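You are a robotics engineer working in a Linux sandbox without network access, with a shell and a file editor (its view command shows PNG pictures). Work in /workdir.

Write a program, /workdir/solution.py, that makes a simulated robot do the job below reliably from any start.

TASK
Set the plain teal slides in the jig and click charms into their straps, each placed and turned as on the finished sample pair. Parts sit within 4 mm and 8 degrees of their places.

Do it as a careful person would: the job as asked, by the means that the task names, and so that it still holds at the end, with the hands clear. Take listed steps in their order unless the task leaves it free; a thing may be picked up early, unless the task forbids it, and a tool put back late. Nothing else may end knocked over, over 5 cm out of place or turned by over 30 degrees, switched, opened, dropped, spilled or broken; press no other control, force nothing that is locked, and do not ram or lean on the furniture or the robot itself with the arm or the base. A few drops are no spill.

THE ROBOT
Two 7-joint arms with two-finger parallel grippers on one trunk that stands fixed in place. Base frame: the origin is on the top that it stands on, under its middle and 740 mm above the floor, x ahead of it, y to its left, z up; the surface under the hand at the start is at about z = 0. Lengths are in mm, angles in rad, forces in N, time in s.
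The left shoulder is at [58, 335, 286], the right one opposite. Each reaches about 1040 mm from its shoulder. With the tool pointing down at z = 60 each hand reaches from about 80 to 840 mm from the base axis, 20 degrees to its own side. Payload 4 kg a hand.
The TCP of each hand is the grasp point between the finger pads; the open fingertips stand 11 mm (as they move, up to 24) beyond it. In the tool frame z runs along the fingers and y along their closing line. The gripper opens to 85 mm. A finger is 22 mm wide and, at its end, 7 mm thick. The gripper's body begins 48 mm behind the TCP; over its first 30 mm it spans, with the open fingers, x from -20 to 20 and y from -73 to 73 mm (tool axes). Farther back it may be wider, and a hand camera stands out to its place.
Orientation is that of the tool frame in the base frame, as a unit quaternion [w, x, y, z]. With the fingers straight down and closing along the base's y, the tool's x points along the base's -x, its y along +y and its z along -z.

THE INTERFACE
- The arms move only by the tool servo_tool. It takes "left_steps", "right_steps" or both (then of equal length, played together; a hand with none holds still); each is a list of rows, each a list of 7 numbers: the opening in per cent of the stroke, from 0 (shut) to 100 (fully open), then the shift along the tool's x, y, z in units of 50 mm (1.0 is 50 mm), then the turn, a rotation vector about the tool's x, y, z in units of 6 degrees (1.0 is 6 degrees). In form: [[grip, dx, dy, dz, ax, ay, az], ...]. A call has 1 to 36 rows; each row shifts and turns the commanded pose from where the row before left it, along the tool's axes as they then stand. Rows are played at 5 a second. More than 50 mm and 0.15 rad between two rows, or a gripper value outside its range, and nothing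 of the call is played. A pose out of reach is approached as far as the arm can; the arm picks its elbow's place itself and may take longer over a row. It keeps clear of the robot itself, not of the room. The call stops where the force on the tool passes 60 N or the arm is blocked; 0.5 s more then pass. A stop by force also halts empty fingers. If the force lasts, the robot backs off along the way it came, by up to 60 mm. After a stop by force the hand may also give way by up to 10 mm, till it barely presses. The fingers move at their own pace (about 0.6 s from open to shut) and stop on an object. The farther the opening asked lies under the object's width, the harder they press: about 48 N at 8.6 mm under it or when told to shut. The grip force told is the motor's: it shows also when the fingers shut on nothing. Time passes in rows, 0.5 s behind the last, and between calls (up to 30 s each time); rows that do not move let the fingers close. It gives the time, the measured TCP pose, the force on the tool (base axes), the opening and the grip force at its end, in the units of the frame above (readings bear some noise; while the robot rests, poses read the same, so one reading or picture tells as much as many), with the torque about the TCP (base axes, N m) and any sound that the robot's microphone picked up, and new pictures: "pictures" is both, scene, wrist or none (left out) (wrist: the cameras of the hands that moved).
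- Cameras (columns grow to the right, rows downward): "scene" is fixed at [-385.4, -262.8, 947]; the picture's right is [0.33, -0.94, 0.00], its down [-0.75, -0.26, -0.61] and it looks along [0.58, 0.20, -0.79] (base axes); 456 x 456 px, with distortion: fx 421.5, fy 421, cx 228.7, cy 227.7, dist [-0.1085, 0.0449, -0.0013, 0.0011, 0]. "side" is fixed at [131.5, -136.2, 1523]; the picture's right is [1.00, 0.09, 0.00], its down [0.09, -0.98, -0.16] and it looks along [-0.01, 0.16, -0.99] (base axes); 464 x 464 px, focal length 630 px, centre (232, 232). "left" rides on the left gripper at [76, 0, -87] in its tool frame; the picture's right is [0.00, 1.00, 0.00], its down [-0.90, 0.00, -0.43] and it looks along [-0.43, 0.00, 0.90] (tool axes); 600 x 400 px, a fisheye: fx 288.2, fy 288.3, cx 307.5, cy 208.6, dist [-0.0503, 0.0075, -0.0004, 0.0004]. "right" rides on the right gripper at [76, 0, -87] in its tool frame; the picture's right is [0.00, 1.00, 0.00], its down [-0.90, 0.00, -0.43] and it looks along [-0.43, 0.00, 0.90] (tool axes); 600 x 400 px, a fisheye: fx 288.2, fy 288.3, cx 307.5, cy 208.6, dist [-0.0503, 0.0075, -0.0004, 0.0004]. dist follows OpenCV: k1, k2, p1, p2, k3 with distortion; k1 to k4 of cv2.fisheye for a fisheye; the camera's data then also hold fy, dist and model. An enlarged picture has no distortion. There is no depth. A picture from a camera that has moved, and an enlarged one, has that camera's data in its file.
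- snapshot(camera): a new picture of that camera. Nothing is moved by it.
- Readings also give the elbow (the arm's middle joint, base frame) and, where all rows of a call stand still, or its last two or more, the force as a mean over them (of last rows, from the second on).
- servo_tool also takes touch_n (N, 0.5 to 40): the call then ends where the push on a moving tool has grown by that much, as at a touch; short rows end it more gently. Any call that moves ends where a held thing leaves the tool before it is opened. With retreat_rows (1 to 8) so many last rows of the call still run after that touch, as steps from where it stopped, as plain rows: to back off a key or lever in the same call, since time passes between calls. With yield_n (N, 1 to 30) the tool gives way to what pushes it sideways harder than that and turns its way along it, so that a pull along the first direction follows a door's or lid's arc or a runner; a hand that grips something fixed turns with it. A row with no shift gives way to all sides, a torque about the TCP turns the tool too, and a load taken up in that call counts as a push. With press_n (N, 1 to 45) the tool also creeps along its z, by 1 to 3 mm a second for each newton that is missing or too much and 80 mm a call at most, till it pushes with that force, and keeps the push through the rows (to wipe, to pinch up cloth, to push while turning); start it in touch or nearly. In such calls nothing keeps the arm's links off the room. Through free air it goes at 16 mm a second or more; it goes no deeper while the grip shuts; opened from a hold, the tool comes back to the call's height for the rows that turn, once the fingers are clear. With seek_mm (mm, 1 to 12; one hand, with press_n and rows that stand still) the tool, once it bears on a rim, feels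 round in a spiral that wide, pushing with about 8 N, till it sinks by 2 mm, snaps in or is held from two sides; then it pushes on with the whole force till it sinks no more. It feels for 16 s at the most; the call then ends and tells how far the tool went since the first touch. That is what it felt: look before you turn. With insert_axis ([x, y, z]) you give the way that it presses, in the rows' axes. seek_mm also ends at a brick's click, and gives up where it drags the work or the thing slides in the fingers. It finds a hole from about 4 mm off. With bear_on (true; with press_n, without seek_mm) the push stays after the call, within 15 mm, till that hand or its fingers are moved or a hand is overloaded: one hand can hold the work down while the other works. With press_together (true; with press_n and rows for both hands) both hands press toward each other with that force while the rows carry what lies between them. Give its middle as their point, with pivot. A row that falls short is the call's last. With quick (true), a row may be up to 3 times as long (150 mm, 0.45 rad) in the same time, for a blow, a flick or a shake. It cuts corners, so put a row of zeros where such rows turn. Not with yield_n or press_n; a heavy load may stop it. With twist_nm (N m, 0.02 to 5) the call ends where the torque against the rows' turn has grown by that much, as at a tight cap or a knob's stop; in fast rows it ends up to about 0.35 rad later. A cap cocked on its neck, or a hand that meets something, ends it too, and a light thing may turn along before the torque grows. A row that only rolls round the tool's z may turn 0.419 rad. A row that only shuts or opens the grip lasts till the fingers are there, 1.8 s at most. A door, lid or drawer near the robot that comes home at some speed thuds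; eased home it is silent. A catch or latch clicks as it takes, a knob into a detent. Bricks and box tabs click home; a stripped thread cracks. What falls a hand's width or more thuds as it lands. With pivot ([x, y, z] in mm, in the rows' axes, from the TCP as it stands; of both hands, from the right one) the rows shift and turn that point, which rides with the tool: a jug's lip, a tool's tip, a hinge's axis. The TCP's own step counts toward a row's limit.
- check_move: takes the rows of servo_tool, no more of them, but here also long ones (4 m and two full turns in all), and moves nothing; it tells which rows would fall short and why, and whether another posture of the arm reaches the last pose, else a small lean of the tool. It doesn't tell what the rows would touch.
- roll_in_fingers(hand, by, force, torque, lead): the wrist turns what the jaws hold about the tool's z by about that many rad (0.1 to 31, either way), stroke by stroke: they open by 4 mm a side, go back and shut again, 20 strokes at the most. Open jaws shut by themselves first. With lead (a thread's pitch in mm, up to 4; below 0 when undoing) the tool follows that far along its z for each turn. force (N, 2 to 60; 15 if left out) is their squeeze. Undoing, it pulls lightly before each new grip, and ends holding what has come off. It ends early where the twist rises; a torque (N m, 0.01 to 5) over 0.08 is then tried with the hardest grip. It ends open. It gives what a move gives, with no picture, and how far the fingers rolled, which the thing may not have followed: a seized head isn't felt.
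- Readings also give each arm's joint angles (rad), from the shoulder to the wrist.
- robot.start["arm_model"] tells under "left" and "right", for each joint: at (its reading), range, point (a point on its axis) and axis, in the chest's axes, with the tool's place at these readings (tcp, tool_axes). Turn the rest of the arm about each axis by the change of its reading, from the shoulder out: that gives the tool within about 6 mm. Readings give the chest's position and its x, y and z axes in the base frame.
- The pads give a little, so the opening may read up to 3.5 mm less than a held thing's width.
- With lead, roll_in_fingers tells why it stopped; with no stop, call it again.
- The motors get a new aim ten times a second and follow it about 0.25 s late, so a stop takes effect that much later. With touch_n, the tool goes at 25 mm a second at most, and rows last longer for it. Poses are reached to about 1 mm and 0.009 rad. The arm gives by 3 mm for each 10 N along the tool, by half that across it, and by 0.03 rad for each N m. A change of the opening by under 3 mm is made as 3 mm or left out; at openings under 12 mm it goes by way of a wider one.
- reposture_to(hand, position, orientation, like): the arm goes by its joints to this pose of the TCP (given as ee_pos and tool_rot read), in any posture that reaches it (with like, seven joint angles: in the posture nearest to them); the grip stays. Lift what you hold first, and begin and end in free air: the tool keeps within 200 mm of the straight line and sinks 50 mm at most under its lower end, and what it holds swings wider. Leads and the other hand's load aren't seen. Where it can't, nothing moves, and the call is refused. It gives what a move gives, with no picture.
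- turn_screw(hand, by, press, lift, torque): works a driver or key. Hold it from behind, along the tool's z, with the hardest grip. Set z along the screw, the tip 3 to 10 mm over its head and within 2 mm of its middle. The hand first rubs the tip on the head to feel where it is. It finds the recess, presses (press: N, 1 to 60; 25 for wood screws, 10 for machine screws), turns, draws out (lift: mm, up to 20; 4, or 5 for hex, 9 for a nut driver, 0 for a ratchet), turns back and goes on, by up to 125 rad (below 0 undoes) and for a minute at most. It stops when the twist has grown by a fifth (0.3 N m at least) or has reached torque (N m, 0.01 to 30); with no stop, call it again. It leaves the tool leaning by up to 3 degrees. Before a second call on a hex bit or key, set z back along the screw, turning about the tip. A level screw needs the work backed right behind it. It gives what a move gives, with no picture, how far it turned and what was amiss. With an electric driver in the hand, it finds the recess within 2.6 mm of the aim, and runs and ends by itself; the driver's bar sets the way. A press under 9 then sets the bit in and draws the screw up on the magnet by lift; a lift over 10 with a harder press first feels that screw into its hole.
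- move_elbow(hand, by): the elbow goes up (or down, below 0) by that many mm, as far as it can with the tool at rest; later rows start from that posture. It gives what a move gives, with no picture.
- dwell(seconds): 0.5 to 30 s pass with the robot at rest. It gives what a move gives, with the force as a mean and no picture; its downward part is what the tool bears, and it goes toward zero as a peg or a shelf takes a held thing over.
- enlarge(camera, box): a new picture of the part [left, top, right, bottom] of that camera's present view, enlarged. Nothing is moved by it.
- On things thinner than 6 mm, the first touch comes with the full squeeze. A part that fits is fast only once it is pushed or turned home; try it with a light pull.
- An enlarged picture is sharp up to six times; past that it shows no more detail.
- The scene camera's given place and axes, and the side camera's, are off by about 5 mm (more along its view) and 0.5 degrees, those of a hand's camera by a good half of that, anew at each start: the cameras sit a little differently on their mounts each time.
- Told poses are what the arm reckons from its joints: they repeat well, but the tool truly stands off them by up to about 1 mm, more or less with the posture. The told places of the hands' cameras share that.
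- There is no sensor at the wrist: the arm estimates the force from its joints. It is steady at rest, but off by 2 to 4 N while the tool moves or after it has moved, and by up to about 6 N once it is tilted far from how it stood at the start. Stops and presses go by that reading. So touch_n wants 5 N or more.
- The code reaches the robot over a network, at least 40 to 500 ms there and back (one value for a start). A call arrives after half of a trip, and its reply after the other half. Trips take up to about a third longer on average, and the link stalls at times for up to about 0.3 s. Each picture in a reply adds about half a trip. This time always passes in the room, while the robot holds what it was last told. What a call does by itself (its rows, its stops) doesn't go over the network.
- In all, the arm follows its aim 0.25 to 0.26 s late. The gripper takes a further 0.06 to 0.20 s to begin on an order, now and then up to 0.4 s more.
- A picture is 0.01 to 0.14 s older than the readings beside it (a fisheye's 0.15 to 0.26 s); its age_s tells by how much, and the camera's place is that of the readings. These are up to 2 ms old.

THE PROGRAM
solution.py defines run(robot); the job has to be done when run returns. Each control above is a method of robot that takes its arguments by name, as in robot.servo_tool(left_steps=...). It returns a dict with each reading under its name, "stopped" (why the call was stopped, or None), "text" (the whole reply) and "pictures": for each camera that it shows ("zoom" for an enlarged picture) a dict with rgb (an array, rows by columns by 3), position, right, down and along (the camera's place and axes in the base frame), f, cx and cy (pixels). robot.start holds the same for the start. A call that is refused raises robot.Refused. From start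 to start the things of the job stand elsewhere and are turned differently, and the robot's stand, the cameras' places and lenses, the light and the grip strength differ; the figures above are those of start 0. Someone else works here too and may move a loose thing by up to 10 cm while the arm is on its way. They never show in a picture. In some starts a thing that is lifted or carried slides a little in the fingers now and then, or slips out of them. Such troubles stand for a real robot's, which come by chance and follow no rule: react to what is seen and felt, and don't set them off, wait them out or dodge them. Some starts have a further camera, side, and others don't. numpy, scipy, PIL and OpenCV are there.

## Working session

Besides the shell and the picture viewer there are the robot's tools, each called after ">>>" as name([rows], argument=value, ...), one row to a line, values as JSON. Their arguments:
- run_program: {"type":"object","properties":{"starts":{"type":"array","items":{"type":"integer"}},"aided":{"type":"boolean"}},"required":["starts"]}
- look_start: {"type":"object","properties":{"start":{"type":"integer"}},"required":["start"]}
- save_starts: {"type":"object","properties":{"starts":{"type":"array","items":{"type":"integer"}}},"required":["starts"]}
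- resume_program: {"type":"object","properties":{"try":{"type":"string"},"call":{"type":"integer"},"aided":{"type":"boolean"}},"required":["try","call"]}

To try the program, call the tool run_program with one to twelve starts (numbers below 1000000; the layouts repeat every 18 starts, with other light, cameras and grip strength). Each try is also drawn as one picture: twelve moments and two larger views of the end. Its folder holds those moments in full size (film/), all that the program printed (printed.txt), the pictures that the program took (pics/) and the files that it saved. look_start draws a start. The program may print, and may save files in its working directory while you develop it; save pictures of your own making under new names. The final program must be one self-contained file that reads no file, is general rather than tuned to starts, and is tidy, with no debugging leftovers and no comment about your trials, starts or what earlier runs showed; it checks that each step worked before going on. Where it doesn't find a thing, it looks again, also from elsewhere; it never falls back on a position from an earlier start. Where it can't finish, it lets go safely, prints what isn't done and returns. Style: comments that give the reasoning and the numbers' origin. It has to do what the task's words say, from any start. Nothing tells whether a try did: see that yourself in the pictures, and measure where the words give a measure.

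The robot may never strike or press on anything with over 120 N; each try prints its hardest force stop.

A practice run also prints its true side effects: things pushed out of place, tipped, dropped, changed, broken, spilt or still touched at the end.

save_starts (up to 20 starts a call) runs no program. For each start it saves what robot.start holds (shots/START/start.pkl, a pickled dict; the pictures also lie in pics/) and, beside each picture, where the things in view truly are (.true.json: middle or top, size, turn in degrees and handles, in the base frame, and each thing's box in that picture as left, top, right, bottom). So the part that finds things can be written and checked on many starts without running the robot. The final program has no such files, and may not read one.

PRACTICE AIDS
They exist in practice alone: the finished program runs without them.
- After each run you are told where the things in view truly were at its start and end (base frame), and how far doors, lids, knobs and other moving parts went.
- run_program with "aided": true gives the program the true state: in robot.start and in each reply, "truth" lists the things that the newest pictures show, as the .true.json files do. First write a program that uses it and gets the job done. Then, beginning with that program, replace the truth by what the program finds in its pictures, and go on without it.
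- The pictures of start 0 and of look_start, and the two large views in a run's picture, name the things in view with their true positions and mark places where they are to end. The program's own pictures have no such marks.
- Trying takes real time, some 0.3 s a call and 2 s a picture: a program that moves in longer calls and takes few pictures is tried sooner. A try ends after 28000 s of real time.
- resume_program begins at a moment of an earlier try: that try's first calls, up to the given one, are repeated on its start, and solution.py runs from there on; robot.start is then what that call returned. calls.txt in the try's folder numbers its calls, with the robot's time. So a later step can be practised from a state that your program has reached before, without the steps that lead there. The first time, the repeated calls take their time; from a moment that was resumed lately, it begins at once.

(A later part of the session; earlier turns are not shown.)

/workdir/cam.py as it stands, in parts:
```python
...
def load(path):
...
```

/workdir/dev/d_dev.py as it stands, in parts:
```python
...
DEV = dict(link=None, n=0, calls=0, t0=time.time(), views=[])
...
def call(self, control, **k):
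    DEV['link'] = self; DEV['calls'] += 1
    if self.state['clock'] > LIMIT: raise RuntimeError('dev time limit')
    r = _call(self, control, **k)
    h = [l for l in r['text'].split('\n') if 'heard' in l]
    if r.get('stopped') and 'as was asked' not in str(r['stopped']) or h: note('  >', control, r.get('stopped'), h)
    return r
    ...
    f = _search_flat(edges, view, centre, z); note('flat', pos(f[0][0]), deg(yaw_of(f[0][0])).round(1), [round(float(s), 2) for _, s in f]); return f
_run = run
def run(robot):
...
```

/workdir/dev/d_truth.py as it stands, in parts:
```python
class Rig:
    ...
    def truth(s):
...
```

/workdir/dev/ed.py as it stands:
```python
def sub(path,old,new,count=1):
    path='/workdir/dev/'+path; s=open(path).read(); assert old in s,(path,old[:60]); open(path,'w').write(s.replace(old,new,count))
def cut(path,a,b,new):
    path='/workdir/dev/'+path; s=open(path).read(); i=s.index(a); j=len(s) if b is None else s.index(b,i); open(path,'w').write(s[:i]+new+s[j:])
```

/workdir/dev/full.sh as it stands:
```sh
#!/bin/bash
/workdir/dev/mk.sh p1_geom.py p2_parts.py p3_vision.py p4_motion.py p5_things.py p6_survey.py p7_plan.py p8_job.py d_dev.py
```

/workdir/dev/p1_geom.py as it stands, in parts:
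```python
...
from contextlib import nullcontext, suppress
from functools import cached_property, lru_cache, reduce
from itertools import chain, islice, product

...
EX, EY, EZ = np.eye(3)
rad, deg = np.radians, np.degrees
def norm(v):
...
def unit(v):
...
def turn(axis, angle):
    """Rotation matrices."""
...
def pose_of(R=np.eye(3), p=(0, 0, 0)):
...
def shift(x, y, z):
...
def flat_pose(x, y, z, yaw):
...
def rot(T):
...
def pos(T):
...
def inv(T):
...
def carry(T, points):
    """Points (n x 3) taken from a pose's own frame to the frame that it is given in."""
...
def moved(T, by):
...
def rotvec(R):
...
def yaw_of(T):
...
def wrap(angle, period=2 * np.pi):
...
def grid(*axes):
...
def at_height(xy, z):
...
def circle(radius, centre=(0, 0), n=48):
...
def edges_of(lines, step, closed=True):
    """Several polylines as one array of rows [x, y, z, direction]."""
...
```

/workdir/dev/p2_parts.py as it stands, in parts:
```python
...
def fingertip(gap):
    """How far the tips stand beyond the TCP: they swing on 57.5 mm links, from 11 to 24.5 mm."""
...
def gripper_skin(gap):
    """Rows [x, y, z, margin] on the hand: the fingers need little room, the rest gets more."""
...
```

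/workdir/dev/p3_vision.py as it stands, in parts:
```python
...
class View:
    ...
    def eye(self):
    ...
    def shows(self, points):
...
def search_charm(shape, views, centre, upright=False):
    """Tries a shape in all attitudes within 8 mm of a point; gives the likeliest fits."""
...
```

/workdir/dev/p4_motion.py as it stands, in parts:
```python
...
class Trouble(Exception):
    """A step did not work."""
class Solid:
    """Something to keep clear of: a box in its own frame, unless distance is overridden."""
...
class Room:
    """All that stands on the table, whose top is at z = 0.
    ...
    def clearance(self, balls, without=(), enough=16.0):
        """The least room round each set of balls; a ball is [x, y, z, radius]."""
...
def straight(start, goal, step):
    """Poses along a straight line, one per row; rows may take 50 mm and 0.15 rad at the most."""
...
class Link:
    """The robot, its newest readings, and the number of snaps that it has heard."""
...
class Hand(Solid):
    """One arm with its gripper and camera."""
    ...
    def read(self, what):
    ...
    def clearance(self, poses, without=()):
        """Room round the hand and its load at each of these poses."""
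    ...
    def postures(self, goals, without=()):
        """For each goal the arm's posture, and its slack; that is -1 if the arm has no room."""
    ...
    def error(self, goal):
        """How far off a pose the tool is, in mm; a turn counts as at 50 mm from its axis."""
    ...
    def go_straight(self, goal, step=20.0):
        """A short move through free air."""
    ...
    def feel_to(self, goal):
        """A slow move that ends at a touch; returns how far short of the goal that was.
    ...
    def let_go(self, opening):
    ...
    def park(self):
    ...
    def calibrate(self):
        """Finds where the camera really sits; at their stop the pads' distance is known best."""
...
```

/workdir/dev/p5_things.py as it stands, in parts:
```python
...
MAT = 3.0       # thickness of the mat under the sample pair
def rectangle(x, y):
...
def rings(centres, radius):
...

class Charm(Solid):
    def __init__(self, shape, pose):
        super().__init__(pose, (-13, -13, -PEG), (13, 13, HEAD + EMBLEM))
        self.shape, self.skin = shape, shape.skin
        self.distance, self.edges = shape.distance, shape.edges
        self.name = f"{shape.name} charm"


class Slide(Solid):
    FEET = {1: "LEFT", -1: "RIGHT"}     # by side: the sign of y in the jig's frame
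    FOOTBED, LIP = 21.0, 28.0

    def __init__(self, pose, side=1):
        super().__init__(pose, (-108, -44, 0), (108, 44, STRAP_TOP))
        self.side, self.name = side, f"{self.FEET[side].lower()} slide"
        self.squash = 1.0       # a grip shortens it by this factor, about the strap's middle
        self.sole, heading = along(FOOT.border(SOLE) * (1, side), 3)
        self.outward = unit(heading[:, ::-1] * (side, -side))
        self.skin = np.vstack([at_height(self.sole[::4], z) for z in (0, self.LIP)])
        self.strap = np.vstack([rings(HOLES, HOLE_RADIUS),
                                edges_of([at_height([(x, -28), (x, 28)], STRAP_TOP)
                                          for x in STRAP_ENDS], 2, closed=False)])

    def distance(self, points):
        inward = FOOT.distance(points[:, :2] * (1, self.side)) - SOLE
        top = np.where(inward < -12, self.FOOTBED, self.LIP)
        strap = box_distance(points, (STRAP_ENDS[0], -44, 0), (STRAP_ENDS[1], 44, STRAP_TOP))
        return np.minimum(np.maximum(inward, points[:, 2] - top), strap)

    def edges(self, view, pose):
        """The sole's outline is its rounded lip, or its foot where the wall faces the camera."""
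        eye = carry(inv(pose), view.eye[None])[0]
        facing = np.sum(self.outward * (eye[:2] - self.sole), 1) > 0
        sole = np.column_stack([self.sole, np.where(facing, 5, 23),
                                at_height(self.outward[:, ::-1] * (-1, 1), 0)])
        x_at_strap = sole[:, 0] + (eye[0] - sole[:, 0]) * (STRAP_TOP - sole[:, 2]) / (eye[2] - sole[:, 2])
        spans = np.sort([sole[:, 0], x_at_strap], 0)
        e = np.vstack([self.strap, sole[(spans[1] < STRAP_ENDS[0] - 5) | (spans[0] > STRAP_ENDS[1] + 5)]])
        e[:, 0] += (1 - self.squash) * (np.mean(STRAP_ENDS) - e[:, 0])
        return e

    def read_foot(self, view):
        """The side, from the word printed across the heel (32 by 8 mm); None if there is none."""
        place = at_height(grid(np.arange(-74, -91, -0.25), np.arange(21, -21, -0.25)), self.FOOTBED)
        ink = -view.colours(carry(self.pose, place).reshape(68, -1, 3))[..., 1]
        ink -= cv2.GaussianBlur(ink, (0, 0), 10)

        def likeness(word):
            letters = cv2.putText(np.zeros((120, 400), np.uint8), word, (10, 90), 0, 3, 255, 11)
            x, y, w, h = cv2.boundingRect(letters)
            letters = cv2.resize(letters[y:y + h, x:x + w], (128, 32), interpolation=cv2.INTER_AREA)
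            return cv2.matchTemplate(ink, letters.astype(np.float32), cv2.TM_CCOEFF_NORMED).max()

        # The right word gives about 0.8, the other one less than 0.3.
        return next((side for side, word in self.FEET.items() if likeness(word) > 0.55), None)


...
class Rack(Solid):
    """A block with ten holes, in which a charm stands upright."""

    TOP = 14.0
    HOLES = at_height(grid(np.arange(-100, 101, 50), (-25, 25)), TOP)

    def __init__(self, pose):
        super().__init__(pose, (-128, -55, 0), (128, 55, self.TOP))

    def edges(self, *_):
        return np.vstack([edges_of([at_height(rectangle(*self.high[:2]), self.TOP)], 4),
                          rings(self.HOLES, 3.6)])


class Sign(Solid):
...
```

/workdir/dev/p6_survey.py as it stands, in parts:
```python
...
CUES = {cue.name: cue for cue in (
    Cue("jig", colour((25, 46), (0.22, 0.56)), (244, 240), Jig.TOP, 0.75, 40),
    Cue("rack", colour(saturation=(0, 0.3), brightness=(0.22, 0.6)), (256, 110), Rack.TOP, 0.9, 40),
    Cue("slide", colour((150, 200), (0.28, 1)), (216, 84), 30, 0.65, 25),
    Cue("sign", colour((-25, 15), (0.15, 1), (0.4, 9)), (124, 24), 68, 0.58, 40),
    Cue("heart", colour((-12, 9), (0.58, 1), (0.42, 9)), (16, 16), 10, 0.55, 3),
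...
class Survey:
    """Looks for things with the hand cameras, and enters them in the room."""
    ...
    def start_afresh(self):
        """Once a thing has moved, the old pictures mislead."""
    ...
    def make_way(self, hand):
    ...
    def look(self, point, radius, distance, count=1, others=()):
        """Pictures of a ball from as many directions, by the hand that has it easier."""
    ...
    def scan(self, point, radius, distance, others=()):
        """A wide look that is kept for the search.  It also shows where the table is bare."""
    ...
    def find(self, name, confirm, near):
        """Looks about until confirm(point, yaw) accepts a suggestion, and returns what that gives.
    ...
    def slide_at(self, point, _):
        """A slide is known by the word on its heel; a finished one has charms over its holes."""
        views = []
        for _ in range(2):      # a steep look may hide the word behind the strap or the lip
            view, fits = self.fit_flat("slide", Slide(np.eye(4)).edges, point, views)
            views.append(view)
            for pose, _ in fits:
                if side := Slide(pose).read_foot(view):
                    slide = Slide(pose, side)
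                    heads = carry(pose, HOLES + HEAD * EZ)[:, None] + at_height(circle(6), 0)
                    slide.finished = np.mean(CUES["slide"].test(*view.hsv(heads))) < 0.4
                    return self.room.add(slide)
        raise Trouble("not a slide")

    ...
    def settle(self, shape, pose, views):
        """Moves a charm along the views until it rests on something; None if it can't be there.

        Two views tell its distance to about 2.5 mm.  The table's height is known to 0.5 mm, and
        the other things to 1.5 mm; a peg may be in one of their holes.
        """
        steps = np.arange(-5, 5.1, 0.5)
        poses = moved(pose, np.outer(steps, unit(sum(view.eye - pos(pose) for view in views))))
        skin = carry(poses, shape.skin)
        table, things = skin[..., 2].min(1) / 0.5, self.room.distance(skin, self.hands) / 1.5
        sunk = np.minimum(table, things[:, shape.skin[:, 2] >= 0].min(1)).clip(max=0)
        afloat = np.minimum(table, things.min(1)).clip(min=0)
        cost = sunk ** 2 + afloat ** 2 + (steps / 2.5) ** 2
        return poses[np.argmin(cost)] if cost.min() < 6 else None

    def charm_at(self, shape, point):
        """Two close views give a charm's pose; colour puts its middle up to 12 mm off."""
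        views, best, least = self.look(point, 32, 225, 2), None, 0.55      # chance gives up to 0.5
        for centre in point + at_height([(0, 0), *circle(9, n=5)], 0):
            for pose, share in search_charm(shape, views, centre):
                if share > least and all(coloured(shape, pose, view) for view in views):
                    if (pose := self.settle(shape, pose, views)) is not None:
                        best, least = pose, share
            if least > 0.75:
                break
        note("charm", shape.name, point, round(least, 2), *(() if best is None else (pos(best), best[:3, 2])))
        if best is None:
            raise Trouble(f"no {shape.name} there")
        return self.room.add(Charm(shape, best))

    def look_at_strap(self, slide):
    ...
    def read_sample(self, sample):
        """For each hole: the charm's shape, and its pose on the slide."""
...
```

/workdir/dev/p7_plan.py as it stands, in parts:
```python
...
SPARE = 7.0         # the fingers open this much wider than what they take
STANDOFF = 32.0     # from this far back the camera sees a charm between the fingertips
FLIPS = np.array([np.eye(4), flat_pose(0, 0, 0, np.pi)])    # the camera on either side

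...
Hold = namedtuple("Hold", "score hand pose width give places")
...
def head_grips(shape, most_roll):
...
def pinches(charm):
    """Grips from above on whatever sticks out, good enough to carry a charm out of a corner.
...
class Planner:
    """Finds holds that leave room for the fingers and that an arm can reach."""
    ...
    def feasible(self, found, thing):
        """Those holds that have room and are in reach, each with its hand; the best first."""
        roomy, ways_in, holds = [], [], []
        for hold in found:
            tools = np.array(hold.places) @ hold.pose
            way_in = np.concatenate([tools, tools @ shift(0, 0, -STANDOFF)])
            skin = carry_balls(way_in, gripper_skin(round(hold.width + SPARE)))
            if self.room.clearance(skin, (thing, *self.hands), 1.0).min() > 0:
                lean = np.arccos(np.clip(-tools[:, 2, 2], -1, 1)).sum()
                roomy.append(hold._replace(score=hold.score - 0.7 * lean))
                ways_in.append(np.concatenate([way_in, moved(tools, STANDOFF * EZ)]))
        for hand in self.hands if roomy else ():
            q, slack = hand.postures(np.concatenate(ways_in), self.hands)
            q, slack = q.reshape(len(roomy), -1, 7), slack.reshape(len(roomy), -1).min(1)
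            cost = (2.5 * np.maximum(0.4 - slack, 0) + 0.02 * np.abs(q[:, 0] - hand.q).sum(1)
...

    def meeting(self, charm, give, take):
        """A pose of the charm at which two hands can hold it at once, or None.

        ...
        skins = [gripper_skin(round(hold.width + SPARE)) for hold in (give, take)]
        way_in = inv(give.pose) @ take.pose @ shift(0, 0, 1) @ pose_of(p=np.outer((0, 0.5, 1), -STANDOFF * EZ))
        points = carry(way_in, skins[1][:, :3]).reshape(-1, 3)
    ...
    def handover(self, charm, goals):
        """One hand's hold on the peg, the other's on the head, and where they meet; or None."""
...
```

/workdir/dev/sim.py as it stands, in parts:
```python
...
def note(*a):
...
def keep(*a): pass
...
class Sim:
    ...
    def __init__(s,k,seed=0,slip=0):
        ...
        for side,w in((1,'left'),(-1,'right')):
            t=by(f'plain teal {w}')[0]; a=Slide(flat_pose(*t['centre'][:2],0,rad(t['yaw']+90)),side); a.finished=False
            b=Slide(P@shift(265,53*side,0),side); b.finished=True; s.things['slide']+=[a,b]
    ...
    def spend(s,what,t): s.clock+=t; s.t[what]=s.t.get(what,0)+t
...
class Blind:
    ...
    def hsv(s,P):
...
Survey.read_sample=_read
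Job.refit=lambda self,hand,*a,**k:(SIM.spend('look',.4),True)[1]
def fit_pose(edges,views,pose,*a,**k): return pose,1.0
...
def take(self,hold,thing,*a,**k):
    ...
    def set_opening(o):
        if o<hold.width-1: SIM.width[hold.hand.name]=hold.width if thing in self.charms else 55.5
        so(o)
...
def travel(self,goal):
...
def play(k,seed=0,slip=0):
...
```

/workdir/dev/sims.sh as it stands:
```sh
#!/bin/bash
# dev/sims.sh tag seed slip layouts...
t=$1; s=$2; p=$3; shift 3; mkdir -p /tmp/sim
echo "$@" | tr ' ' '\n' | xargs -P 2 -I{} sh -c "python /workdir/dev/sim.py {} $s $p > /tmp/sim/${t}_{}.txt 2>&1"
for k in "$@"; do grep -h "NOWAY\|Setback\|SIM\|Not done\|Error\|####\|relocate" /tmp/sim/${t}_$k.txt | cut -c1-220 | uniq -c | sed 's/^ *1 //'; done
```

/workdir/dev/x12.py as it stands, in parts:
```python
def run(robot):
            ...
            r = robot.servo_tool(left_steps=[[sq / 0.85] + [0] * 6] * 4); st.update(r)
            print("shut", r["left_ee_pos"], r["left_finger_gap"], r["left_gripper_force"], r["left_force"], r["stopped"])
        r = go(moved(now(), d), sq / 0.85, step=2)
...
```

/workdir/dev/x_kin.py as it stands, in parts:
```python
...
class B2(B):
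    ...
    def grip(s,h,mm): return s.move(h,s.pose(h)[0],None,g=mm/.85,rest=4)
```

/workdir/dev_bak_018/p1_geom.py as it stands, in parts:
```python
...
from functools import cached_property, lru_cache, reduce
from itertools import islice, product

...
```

```bash
cd /workdir && cat > /tmp/e3.py <<'E'
exec(open('/workdir/dev/ed.py').read())
sub('p6_survey.py','''        return poses[np.argmin(cost)] if cost.min() < 6 else None
''','''        cost[self.room.distance(carry(poses, MIDDLE[None]), self.hands)[:, 0] < 2] = np.inf     # known already
        return poses[np.argmin(cost)] if cost.min() < 6 else None
''')
# things
sub('p5_things.py','''class Charm(Solid):
    def __init__''','''class Charm(Solid):
    STANDOFF = 32.0     # from this far back the camera sees it between the fingertips

    def __init__''')
sub('p5_things.py','''    FOOTBED, LIP = 21.0, 28.0

    def __init__(self, pose, side=1):
        super().__init__(pose, (-108, -44, 0), (108, 44, STRAP_TOP))
        self.side, self.name = side, f"{self.FEET[side].lower()} slide"
        self.squash = 1.0       # a grip shortens it by this factor, about the strap's middle
''','''    FOOTBED, LIP = 21.0, 28.0
    STANDOFF = 75.0     # the fingertips stop above the strap, wherever that may have been moved
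    RINGS = rings(HOLES - EZ, HOLE_RADIUS)      # the holes' borders show a little under the top
    STRAP = edges_of([at_height([(x, -28), (x, 28)], STRAP_TOP - 1) for x in STRAP_ENDS], 2, closed=False)

    def __init__(self, pose, side=1, finished=False):
        super().__init__(pose, (-108, -44, 0), (108, 44, STRAP_TOP))
        self.side, self.finished, self.name = side, finished, f"{self.FEET[side].lower()} slide"
''')
cut('p5_things.py','''        self.strap = np.vstack([rings(HOLES''','''    def distance(self, points):
        inward''','''
''')
cut('p5_things.py','''        e = np.vstack([self.strap, sole''','''    def read_foot''','''        shown = (spans[1] < STRAP_ENDS[0] - 5) | (spans[0] > STRAP_ENDS[1] + 5)
        return np.vstack([self.RINGS, self.STRAP, sole[shown]])

''')
sub('p5_things.py','''    HOLES = at_height(grid(np.arange(-100, 101, 50), (-25, 25)), TOP)

    def __init__(self, pose):
        super().__init__(pose, (-128, -55, 0), (128, 55, self.TOP))

    def edges(self, *_):
        return np.vstack([edges_of([at_height(rectangle(*self.high[:2]), self.TOP)], 4),
                          rings(self.HOLES, 3.6)])
''','''    HOLES = at_height(grid(np.arange(-100, 101, 50), (-25, 25)), TOP)
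    RINGS = rings(HOLES, 3.6)

    def __init__(self, pose):
        super().__init__(pose, (-128, -55, 0), (128, 55, self.TOP))
        self.taken = np.zeros(len(self.HOLES), bool)    # holes that had a charm at first sight

    def edges(self, *_):
        return np.vstack([edges_of([at_height(rectangle(*self.high[:2]), self.TOP)], 4), self.RINGS])
''')
sub('p6_survey.py','''                    slide = Slide(pose, side)
                    heads = carry(pose, HOLES + HEAD * EZ)[:, None] + at_height(circle(6), 0)
                    slide.finished = np.mean(CUES["slide"].test(*view.hsv(heads))) < 0.4
                    return self.room.add(slide)
''','''                    heads = carry(pose, HOLES + HEAD * EZ)[:, None] + at_height(circle(6), 0)
                    return self.room.add(Slide(pose, side, CUES["slide"].test(*view.hsv(heads)).mean() < 0.4))
''')
sub('p7_plan.py','''STANDOFF = 32.0     # from this far back the camera sees a charm between the fingertips
''','')
sub('p7_plan.py','tools @ shift(0, 0, -STANDOFF)','tools @ shift(0, 0, -thing.STANDOFF)')
sub('p7_plan.py','moved(tools, STANDOFF * EZ)','moved(tools, LIFT * EZ)')
sub('p7_plan.py','-STANDOFF * EZ))','-charm.STANDOFF * EZ))')
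sub('p7_plan.py','''FLIPS = ''','''LIFT = 30.0         # things are lifted straight up by this much, which frees a peg and clears a rim
FLIPS = ''')
sub('p7_plan.py','''    def meeting(self, charm, give, take):''','''    def slide_holds(self, slide, places):
        """Holds across the sole behind the strap, where its walls are parallel and 68 mm apart."""
        leans = turn(EY, rad(np.arange(-40, 41, 10)))
        waist = at_height(grid((-45, -60), [slide.side]), Slide.LIP + 1)
        grips = (pose_of(leans[:, None] @ DOWN, waist)[:, :, None] @ FLIPS).reshape(-1, 4, 4)
        body = gripper_skin(70)
        return self.feasible([Hold(grip[0, 3] / 50, None, grip, 70, 12, places) for grip in grips
                              if slide.distance(carry(grip, body[body[:, 3] > 0, :3])).min() > 12], slide)

    def meeting(self, charm, give, take):''')
E
python /tmp/e3.py
cat > dev/p8_job.py <<'E'


# ---------------------------------------------------------------------------------------------
# The job
# ---------------------------------------------------------------------------------------------

class Socket:
    """A hole in a plain slide, with the charm that the sample has there."""

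    def __init__(self, slides, side, shape, place):
        self.slides, self.side, self.shape, self.clicked = slides, side, shape, False
        self.places = place @ flat_pose(0, 0, 0, np.arange(shape.symmetry) * 2 * np.pi / shape.symmetry)
        self.name = f"the {shape.name} charm on the {Slide.FEET[side].lower()} slide"

    @property
    def goals(self):
        return self.slides[self.side].pose @ self.places

    def offset(self, pose):
        """How far a charm is from its place here, in mm and in degrees."""
        off = inv(self.goals) @ pose
        return norm(pos(off[0])), deg(norm(rotvec(rot(off))).min())

    def distance_to(self, points, far):
        """Once filled it counts as a solid, which goes wherever its slide goes."""
        if self.side not in self.slides:
            return np.full(len(points), float(far))
        return Charm(self.shape, self.goals[0]).distance_to(points, far)


class Job:
    ATTEMPTS = 6
    PROUD = 1.2     # a peg drops into the strap until the head is this far above it
    LEVEL = (3, 3, 0.01), (1e-4, 1e-4, 0.02)    # how far a thing that stands flat may be off

    def __init__(self, robot):
        self.link, self.room = Link(robot), Room()
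        self.hands = [Hand(self.link, self.room, name) for name in ("left", "right")]
        self.survey, self.planner = Survey(self.room, self.hands), Planner(self.room, self.hands)
        self.jig = self.rack = None
        self.slides, self.samples, self.seated = {}, {}, set()      # by side
        self.charms, self.sockets = [], []      # the charms are those that are still loose
        self.subject = None     # the thing that is being handled
        self.last_seen = None   # where a thing was that has to be looked for again

    # ---- knowing where things are

    def look_round(self):
        survey = self.survey
        for hand in self.hands:
            hand.park()
        for hand in self.hands:
            hand.calibrate()
        ahead = np.array([330.0, 0, 0])
        survey.scan(ahead, 400, 480)
        self.jig = survey.find("jig", survey.jig_at, ahead)
        middle = pos(self.jig.pose)
        while len(self.slides) + len(self.samples) < 4:
            self.find_slide(middle)
        with suppress(Trouble):     # the job can be done without these two
            self.rack = survey.find("rack", survey.rack_at, middle)
        with suppress(Trouble):
            survey.find("sign", survey.sign_at, pos(self.samples[-1].pose))
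        for side, sample in self.samples.items():
            self.sockets += [Socket(self.slides, side, *item) for item in survey.read_sample(sample)]
            self.room.add(Solid(sample.pose, (-118, -69, 0), (118, 69, MAT)))
        # Wide shapes go in first, while the fingers have room on the strap.
        self.sockets.sort(key=lambda socket: list(SHAPES).index(socket.shape.name))
        for shape in SHAPES.values():
            with suppress(Trouble):
                self.find_charms(shape, middle)
        if self.rack:
            for hole in carry(self.rack.pose, Rack.HOLES[self.rack.taken]):
                if self.room.distance(hole[None] + MIDDLE, (self.rack,)) > 0:
                    self.room.add(Rod(hole, hole + (HEAD + 1) * EZ, 15))    # a charm for other work

    def find_slide(self, near):
        slide = self.survey.find("slide", self.survey.slide_at, near)
        (self.samples if slide.finished and slide.side not in self.samples else self.slides)[slide.side] = slide
        note("slide", slide.side, slide.finished, pos(slide.pose), deg(yaw_of(slide.pose)))

    def loose(self, shape):
        return [charm for charm in self.charms if charm.shape is shape]

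    def find_charms(self, shape, near):
        """Finds as many of a shape as the open holes ask for."""
        while len(self.loose(shape)) < sum(s.shape is shape and not s.clicked for s in self.sockets):
            self.charms.append(self.survey.find(shape.name, partial(self.survey.charm_at, shape), near))

    def forget(self, thing):
        """A thing that slipped, toppled or was moved has to be found anew."""
        self.last_seen, self.subject = pos(thing.pose) * (1, 1, 0), None
        for known in (self.room.solids, self.survey.bases, self.charms):
            if thing in known:
                known.remove(thing)
        if isinstance(thing, Slide):
            del self.slides[thing.side]
            self.seated.discard(thing.side)

    def look_again(self):
        """Looks round where the lost thing was, farther than the 100 mm that it may have been moved."""
        near = pos(self.jig.pose) if self.last_seen is None else self.last_seen
        self.last_seen = None
        self.survey.start_afresh()
        with suppress(Trouble):
            self.survey.scan(near, 170, 380)
        return near

    def refit(self, view, thing, doubt, edges=None, reaches=(3, 2, 1.2, 0.7, 0.6)):
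        """Corrects a thing's pose by one picture; False if it isn't there."""
        def visible(_, pose):
            e = thing.edges(view, pose) if edges is None else edges
            points = carry(pose, e[:, :3])
            sight = points[:, None] + unit(view.eye - points)[:, None] * np.arange(1.5, 90, 2.5)[:, None]
            return e[view.shows(points) & (self.room.distance(sight, (thing,), 5.0).min(1) > 0.4)]

        if len(visible(view, thing.pose)) < 20:     # hidden: what was known has to do
            note("refit", thing, "hidden")
            return True
        pose, share = thing.pose, 0.0
        for tries, aside in enumerate([(0, 0), *circle(2.8, n=6)]):     # a fit may lock on to the wrong edges
            start = moved(thing.pose, rot(view.pose)[:, :2] @ aside)
            fit = fit_pose(visible, [view], start, reaches, doubt, thing.pose)
            if fit[1] > share + 0.03:
                pose, share = fit
            if share > 0.8:
                break
        # One picture tells distance poorly, to about 1.5 mm: trust only what goes beyond that.
        if isinstance(thing, Charm):
            ray = unit(pos(pose) - view.eye)
            pose = moved(pose, -ray * np.clip(0.7 * ray @ (pos(pose) - pos(thing.pose)), -1.5, 1.5))
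        note("refit", thing, pos(pose) - pos(thing.pose), deg(rotvec(rot(pose) @ rot(thing.pose).T)), round(share, 2), len(visible(view, pose)), tries)
        keep(view, visible(view, pose), pose)
        if share > 0.5:
            thing.pose = pose
        return share > 0.5

    def confirm(self, hand, thing):
        """Makes sure that a charm or a slide is where it is thought to be, and how exactly."""
        if isinstance(thing, Charm):
            there = self.refit(hand.look(carry(thing.pose, MIDDLE[None])[0], 24), thing, (2, 0.3))
        else:
            there = self.refit(hand.look(pos(thing.pose), 125), thing, self.LEVEL)
        if not there:
            raise Trouble(f"the {thing.name} is not where it was")
        if hand.load is thing:
            hand.grasp = inv(hand.pose) @ thing.pose

    # ---- handling

    def take(self, hold, thing):
        hand, self.subject = hold.hand, thing
        note("take", thing, hand.name, round(hold.score, 2), "lean", deg(np.arccos(-0.99999 * (thing.pose @ hold.pose)[2, 2])).round(), "width", round(hold.width, 1))
        self.survey.make_way(hand)
        hand.set_opening(hold.width + SPARE)
        hand.travel(thing.pose @ hold.pose @ shift(0, 0, -thing.STANDOFF))
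        self.confirm(hand, thing)
        goal = thing.pose @ hold.pose
        hand.go_straight(goal @ shift(0, 0, -thing.STANDOFF / 2))
        if (short := hand.feel_to(goal)) > 2.5:
            raise Trouble(f"the fingers met something {short:.1f} mm short of the {thing.name}")
        hand.set_opening(max(0, hold.width - 24))
        note("shut", short, hand.gap, hand.read("gripper_force"))
        if not hold.width - hold.give < hand.gap < hold.width + 3.5:
            raise Trouble(f"the fingers shut to {hand.gap:.1f} mm on the {thing.name}")
        hand.load, hand.grasp, hand.width = thing, inv(hand.pose) @ thing.pose, hold.width

    def pick_up(self, hold, thing):
        """Takes a thing and lifts it; returns where it was."""
        self.take(hold, thing)
        place = thing.pose
        hold.hand.go_straight(moved(hold.hand.pose, LIFT * EZ), step=10)
        return place

    def release(self, hand):
        back = shift(0, 0, -hand.load.STANDOFF)
        hand.let_go(hand.width + SPARE)
        hand.go_straight(hand.pose @ back, step=12)

    def set_down(self, hand):
        """Lays what a hand holds on another free part of the table, in easy reach of both arms."""
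        thing = hand.load
        skin = carry(thing.pose, thing.skin) - pos(thing.pose)
        spots = grid(np.arange(140, 600, 30), np.arange(-600, 601, 30), [0.0])
        room = self.room.distance(spots, (thing, *self.hands), 200.0) - norm(skin[:, :2]).max()
        way = norm((spots - pos(thing.pose))[:, :2])
        strain = sum(np.abs(norm((spots - other.arm.shoulder)[:, :2]) - 450) for other in self.hands)
        cost = np.where((room > 20) & (way > 100), (way + strain) / 400 - np.minimum(room, 75) / 20, np.inf)
        for i in np.argsort(cost)[:12]:
            poses = pose_of(turn(EZ, np.arange(8) * np.pi / 4) @ rot(thing.pose), spots[i] - skin[:, 2].min() * EZ)
            tools = moved(poses @ inv(hand.grasp), 20 * EZ)
            q, slack = hand.postures(tools)
            good = (slack > 0.1) & (hand.clearance(tools) > 12)
            if good.any():
                with suppress(Trouble):
                    hand.travel(tools[good][np.argmin(np.abs(q[good] - hand.q).sum(1))])
                    break
        hand.feel_to(moved(hand.pose, -EZ * (carry(thing.pose, thing.skin)[:, 2].min() + 1)))
        self.release(hand)
        self.forget(thing)

    # ---- the slides

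    def misfit(self, slide):
        """A slide's pose in its pocket.  One picture shows both, so the camera's errors cancel."""
        self.subject = slide
        view, = self.survey.look(pos(slide.pose) + Slide.LIP * EZ, 135, 300)
        if not (self.refit(view, slide, self.LEVEL) and self.refit(view, self.jig, self.LEVEL)):
            raise Trouble(f"the {slide.name} is not to be seen in its pocket")
        self.subject = None
        off = inv(self.jig.pocket(slide.side)) @ slide.pose
        note("misfit", slide, pos(off), deg(yaw_of(off)), "abs", pos(slide.pose), pos(self.jig.pose))
        return off

    def seat(self, side):
        """Sets a slide in its pocket.  That has some play, so a look has to find it in the middle."""
        down = True
        for _ in range(6):
            while side not in self.slides:
                self.find_slide(self.look_again())
            slide, pocket = self.slides[side], self.jig.pocket(side)
            off = self.misfit(slide) if norm(carry(slide.pose, HOLES) - carry(pocket, HOLES)).max() < 12 else None
            # Half of the 4 mm that are allowed, for the slide's middle and for its charms.
            marks = np.vstack([HOLES, np.zeros(3)])
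            if down and off is not None and norm(carry(off, marks) - marks).max() < 2:
                self.seated.add(side)
                self.survey.bases += [slide] * (slide not in self.survey.bases)
                return
            holds = (self.planner.slide_holds(slide, (slide.pose, pocket))
                     or self.planner.slide_holds(slide, (slide.pose,)))
            if not holds:
                raise Trouble(f"no hand reaches the {slide.name}")
            hand, start = holds[0].hand, self.pick_up(holds[0], slide)
            if len(holds[0].places) == 1:
                self.set_down(hand)
                continue
            goal = pocket if off is None else start @ inv(off)
            tool = goal @ inv(hand.grasp)
            hand.travel(moved(tool, LIFT * EZ))
            hand.go_straight(moved(tool, 9 * EZ), step=10)
            short = hand.feel_to(moved(tool, -3 * EZ))
            note("seat short", short)
            down = short < 5.5      # on the rim it stands 5 mm higher
            self.release(hand)
            slide.pose, self.subject = goal, None
        raise Trouble(f"the {Slide.FEET[side].lower()} slide won't sit in its pocket")

    # ---- the charms

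    def insert(self, hand, base, goal):
        """Stands the held charm in a hole of a strap or of the rack."""
        charm, place = hand.load, inv(base.pose) @ goal
        hand.travel(moved(goal, LIFT * EZ) @ inv(hand.grasp))
        self.confirm(hand, charm)
        view = hand.look(pos(goal), 52)
        if not self.refit(view, base, self.LEVEL, base.RINGS):
            self.seated.discard(getattr(base, "side", None))
            raise Trouble("the hole is not where it was")
        # The peg's tip finds the hole from 1.5 mm off.  A miss is likeliest along the line of sight.
        sight = unit((pos(goal) - view.eye) * (1, 1, 0))
        for aside in [np.zeros(3), *(turn(EZ, rad([0, 180, 60, 240, 120, 300])) @ sight * 2.4)]:
            tool = moved(base.pose @ place, aside) @ inv(hand.grasp)
            hand.go_straight(moved(tool, (PEG + 4) * EZ), step=10)
            short = hand.feel_to(tool)
            note("insert short", short, hand.read("force"), aside)
            if short < PEG - 3:
                break
            hand.go_straight(moved(hand.pose, 6 * EZ))
        else:
            raise Trouble(f"the {charm.name} missed its hole")
        self.release(hand)
        charm.pose = moved(base.pose @ place, EZ * self.PROUD * (base is not self.rack))
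        self.confirm(hand, charm)
        self.subject = None

    def rack_places(self):
        """Upright poses in the rack's roomiest holes."""
        if not self.rack:
            return []
        holes = carry(self.rack.pose, Rack.HOLES)
        room = self.room.distance(holes + 30 * EZ, (self.rack, *self.hands), 90.0)
        free = self.room.distance(holes + MIDDLE, (self.rack, *self.hands)) > 20
        best = [i for i in np.argsort(-room) if free[i]][:3]
        return list(pose_of(turn(EZ, np.arange(8) * np.pi / 4)[:, None], holes[best]).reshape(-1, 4, 4))

    def in_rack(self, charm):
        return charm.pose[2, 2] > 0.95 and norm(carry(self.rack.pose, Rack.HOLES) - pos(charm.pose)).min() < 4

    def hand_over(self, charm, give, take, meeting):
        self.pick_up(give, charm)
        give.hand.travel(meeting @ inv(give.hand.grasp))
        self.take(take, charm)
        self.release(give.hand)
        give.hand.park()

    def bring(self, socket, charms):
        """Takes one of these charms to the socket, or else a step nearer to it."""
        planner, shape = self.planner, socket.shape
        targets = [(self.slides[socket.side], socket.goals), (self.rack, self.rack_places())]

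        def best(options):
            return max(options, key=lambda option: option[0].score, default=None)

        for base, goals in targets:
            loose = [c for c in charms if base is not self.rack or not self.in_rack(c)]
            if option := best((hold, c) for c in loose for hold in planner.holds(c, head_grips(shape, 45), [c.pose], goals)[:1]):
                hold, charm = option
                note("plan: direct to", base)
                self.pick_up(hold, charm)
                return self.insert(hold.hand, base, hold.places[1])
        for (base, goals), charm in product(targets, charms):
            if plan := planner.handover(charm, goals):
                note("plan: handover to", base)
                self.hand_over(charm, *plan)
                return self.insert(plan[1].hand, base, plan[1].places[0])
        if option := best((hold, c) for c in charms for hold in planner.holds(c, pinches(c), [c.pose])[:1]):
            note("plan: relocate")
            self.pick_up(*option)
            return self.set_down(option[0].hand)
        self.survey.scan(pos(charms[0].pose), 240, 450)     # bare table beside it may give the hand more room
        raise Trouble(f"the fingers find no room round the {shape.name} charm")

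    def press(self, charm):
        """Pushes a charm home with shut fingertips, by steps, until it snaps."""
        level = pose_of(p=carry(charm.pose, (HEAD + EMBLEM) * EZ[None])[0])
        tools = pose_of(turn(EZ, np.arange(12) * np.pi / 6) @ DOWN, fingertip(0) * EZ)
        holds = self.planner.feasible([Hold(0, None, tool, 0, 0, [moved(level, 3 * EZ)]) for tool in tools], charm)
        if not holds:
            raise Trouble(f"no hand can press the {charm.name}")
        hold = max(holds, key=lambda hold: hold.score - min(1, hold.hand.error(level @ hold.pose) / 200))
        hand, touch, snaps, self.subject = hold.hand, level @ hold.pose, self.link.snaps, charm
        self.survey.make_way(hand)
        hand.set_opening(0)
        hand.travel(moved(touch, 12 * EZ))
        hand.feel_to(moved(touch, -3 * EZ))
        for force in (20, 28, 36, 45):      # push fits take 5 to 45 N
            if self.link.snaps == snaps:
                hand.play(hand.aim[None], rest=5, press_n=force)
                note("press", force, (pos(hand.pose) - pos(touch)).round(1), hand.read("force"), self.link.snaps - snaps)
        # The aim has crept on below the tool, so part of the way back only takes up the slack.
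        hand.play(straight(hand.aim, moved(hand.aim, 50 * EZ), 10), rest=1)
        if self.link.snaps == snaps:
            raise Trouble(f"the {charm.name} did not click")
        self.subject = None

    def fill(self, socket):
        for _ in range(12):
            if socket.side not in self.seated:
                self.seat(socket.side)
            if self.last_seen is not None or not self.loose(socket.shape):
                with suppress(Missing) if self.loose(socket.shape) else nullcontext():
                    self.find_charms(socket.shape, self.look_again())
            charms = self.loose(socket.shape)
            near = [charm for charm in charms if socket.offset(charm.pose)[0] < 20]
            if near:
                distance, angle = socket.offset(near[0].pose)
                note("offset", round(distance, 1), round(angle, 1))
                if distance < 3.5 and angle < 5:
                    self.press(near[0])
                    self.charms.remove(near[0])
                    self.room.solids[self.room.solids.index(near[0])] = socket
                    socket.clicked = True
                    return
            self.bring(socket, near or charms)
        raise Trouble(f"{socket.name} won't sit right")

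    # ---- the whole

    def recover(self):
        """After a mishap: nothing stays in the hands, and nothing is taken for known."""
        for hand in sorted(self.hands, key=lambda hand: hand.load is not None):
            with suppress(Trouble):
                if hand.load and hand.gap > 2:
                    self.set_down(hand)
            with suppress(Trouble):
                if not hand.parked and hand.clearance(hand.pose[None])[0] < 15:
                    hand.let_go(hand.gap + SPARE)
                    hand.go_straight(hand.pose @ shift(0, 0, -45))
            hand.load = None
        if self.subject:
            self.forget(self.subject)

    def persist(self, step, *arguments):
        for attempt in range(self.ATTEMPTS):
            self.planner.whim = 0.6 * attempt
            try:
                return step(*arguments)
            except Trouble as trouble:
                print(f"Setback: {trouble}.")
                self.recover()
                if isinstance(trouble, Missing):
                    return

    def check(self, side):
        """Looks at a finished slide; returns what is wrong with it."""
        views, faults = self.survey.look_at_strap(self.slides[side]), []
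        for socket in self.sockets:
            if socket.side == side and socket.clicked:
                goal = socket.goals[0]
                pose, share = max(search_charm(socket.shape, views, pos(goal) + MIDDLE, upright=True),
                                  key=lambda fit: fit[1])
                angle = deg(wrap(yaw_of(pose) - yaw_of(goal), 2 * np.pi / socket.shape.symmetry))
                note("check", socket.shape.name, pos(pose) - pos(goal), round(angle, 1), round(share, 2))
                if share < 0.5 or abs(angle) > 8:
                    faults.append(f"{socket.name} is not as on the sample")
        return faults

    def work(self):
        """Does what can be done, and returns what is left."""
        self.look_round()
        # The nearer slide goes first, so that the other one need not be carried over it.
        sides = sorted(self.slides, key=lambda side: norm(pos(self.slides[side].pose) - pos(self.jig.pose)))
        for side in sides:
            self.persist(self.seat, side)
        for socket in self.sockets * 2:     # what fails at first may succeed once other charms are gone
            if not socket.clicked:
                note("=====", socket.name)
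                self.persist(self.fill, socket)
        self.seated.clear()     # the pegs may have nudged the slides
        for side in sides:
            self.persist(self.seat, side)
        return ([f"the {Slide.FEET[side].lower()} slide is not in the jig" for side in sides if side not in self.seated]
                + [f"{socket.name} is not clicked in" for socket in self.sockets if not socket.clicked]
                + [fault for side in self.seated for fault in self.check(side)])


def run(robot):
    job = Job(robot)
    try:
        left = job.work()
    except Trouble as trouble:
        left = [f"the job was broken off, as {trouble}"]
    job.recover()
    for hand in job.hands:
        with suppress(Trouble):
            hand.park()
    print("Not done: " + "; ".join(left) + "." if left else "Both slides are finished.")
E
python - <<'E'
exec(open('/workdir/dev/ed.py').read())
sub('p1_geom.py','lru_cache, reduce','lru_cache, partial, reduce')
sub('p1_geom.py','import chain, islice','import islice')
sub('p6_survey.py','def charm_at(self, shape, point):','def charm_at(self, shape, point, _):')
sub('sim.py','''a.finished=False''','''pass''')
sub('sim.py','''Job.refit=lambda self,hand,*a,**k:(SIM.spend('look',.4),True)[1]''','''Job.refit=lambda self,*a,**k:True
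Job.check=lambda self,side:(self.survey.look_at_strap(self.slides[side]),[])[1]''')
sub('sim.py','else 55.5','else 67')
E
grep -n "chain" dev/p*.py; dev/sims.sh a 0 0 0 1
```

```text
NOWAY left q [ 1.52  0.73  0.13  2.06 -0.87 -0.4   0.16] to [ 1.55  0.83  0.    1.85 -1.54 -0.65  0.67] [ 253. -208.   71.] [ 260. -228.   67.] clear [16. 16.] [16. 16.]
    try: run(SIM)
AttributeError: 'Socket' object has no attribute 'pose'
#### layout 0 seed 0: clock 269 calls 142 cpu 23 {'check': 14, 'servo': 223, 'elbow': 16, 'look': 15}
NOWAY right q [ 0.58  0.17  0.77  0.83 -0.21  1.71  2.15] to [ 1.57  0.79 -0.    1.52  0.01  0.82  2.38] [ 525. -306.  603.] [ 60. 203.  62.] clear [16. 16.] [16. 16.]
 145   270 plan: relocate
 311   589 plan: relocate
#### layout 1 seed 0: clock 705 calls 374 cpu 108 {'check': 29, 'servo': 621, 'look': 34, 'elbow': 21}
```

```bash
cd /workdir; tail -22 /tmp/sim/a_0.txt | cut -c1-220; wc -l dev/p*.py
```

```text
    self.bring(socket, near or charms)
    ~~~~~~~~~~^^^^^^^^^^^^^^^^^^^^^^^^
  File "/workdir/dev/p8_job.py", line 314, in bring
    self.hand_over(charm, *plan)
    ~~~~~~~~~~~~~~^^^^^^^^^^^^^^
  File "/workdir/dev/p8_job.py", line 291, in hand_over
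    give.hand.travel(meeting @ inv(give.hand.grasp))
    ~~~~~~~~~~~~~~~~^^^^^^^^^^^^^^^^^^^^^^^^^^^^^^^^
  File "/workdir/dev/sim.py", line 159, in travel
    try: return _travel(self,goal)
                ~~~~~~~^^^^^^^^^^^
  File "/workdir/dev/p4_motion.py", line 438, in travel
    if self.head_for(goal):
       ~~~~~~~~~~~~~^^^^^^
  File "/workdir/dev/p4_motion.py", line 422, in head_for
    if (path := self.leg(goal)) is None:
                ~~~~~~~~^^^^^^
  File "/workdir/dev/sim.py", line 151, in leg
    b=self.arm.links(qs[n+1][None])[0]; d=[((s.distance_to(b[:,:3],200.)-b[:,3]).min().round(),type(s).__name__,pos(s.pose).round()) for s in self.room.solids if s not in(self,*self.stand,self.load)]
                                                                                                                    ^^^^^^
AttributeError: 'Socket' object has no attribute 'pose'
#### layout 0 seed 0: clock 269 calls 142 cpu 23 {'check': 14, 'servo': 223, 'elbow': 16, 'look': 15}
   127 dev/p1_geom.py
   198 dev/p2_parts.py
   197 dev/p3_vision.py
   532 dev/p4_motion.py
   124 dev/p5_things.py
   289 dev/p6_survey.py
   197 dev/p7_plan.py
   437 dev/p8_job.py
  2101 total
```

```bash
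cd /workdir && python - <<'E'
exec(open('/workdir/dev/ed.py').read())
sub('sim.py',"type(s).__name__,pos(s.pose).round())","type(s).__name__,pos(getattr(s,'pose',np.eye(4))).round())")
sub('d_dev.py','''    h = [l for l in r['text']''','''    if r.get('truth') and control == 'enlarge': DEV['truth'] = r['truth']
    h = [l for l in r['text']''')
sub('d_dev.py','''_run = run''','''def truth(*words):
    for t in DEV.get('truth', []):
        if all(w in t['name'] for w in words): note('    truth', t['name'], t['centre'], t.get('yaw'), t.get('tilt'))
_misfit = Job.misfit
def misfit(self, slide):
    try: return _misfit(self, slide)
    finally: truth('plain', Slide.FEET[slide.side].lower())
Job.misfit = misfit
_confirm = Job.confirm
def confirm(self, hand, thing):
    try: return _confirm(self, hand, thing)
    except Trouble:
        note('    thought', pos(thing.pose)); truth(thing.name.split()[0]); raise
Job.confirm = confirm
_run = run''')
E
cat > dev/d_seat.py <<'E'
Job.fill = lambda self, socket: None
Job.check = lambda self, side: []
E
dev/mk.sh p1_geom.py p2_parts.py p3_vision.py p4_motion.py p5_things.py p6_survey.py p7_plan.py p8_job.py d_dev.py d_seat.py; python -c "import ast;ast.parse(open('/workdir/solution.py').read())"; (dev/sims.sh a 0 0 0 2 3 4 5 6 7 8 9 10 11 12 13 14 15 16 17 > /tmp/sims_a.txt 2>&1 &)
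```

```text
(no output)
```

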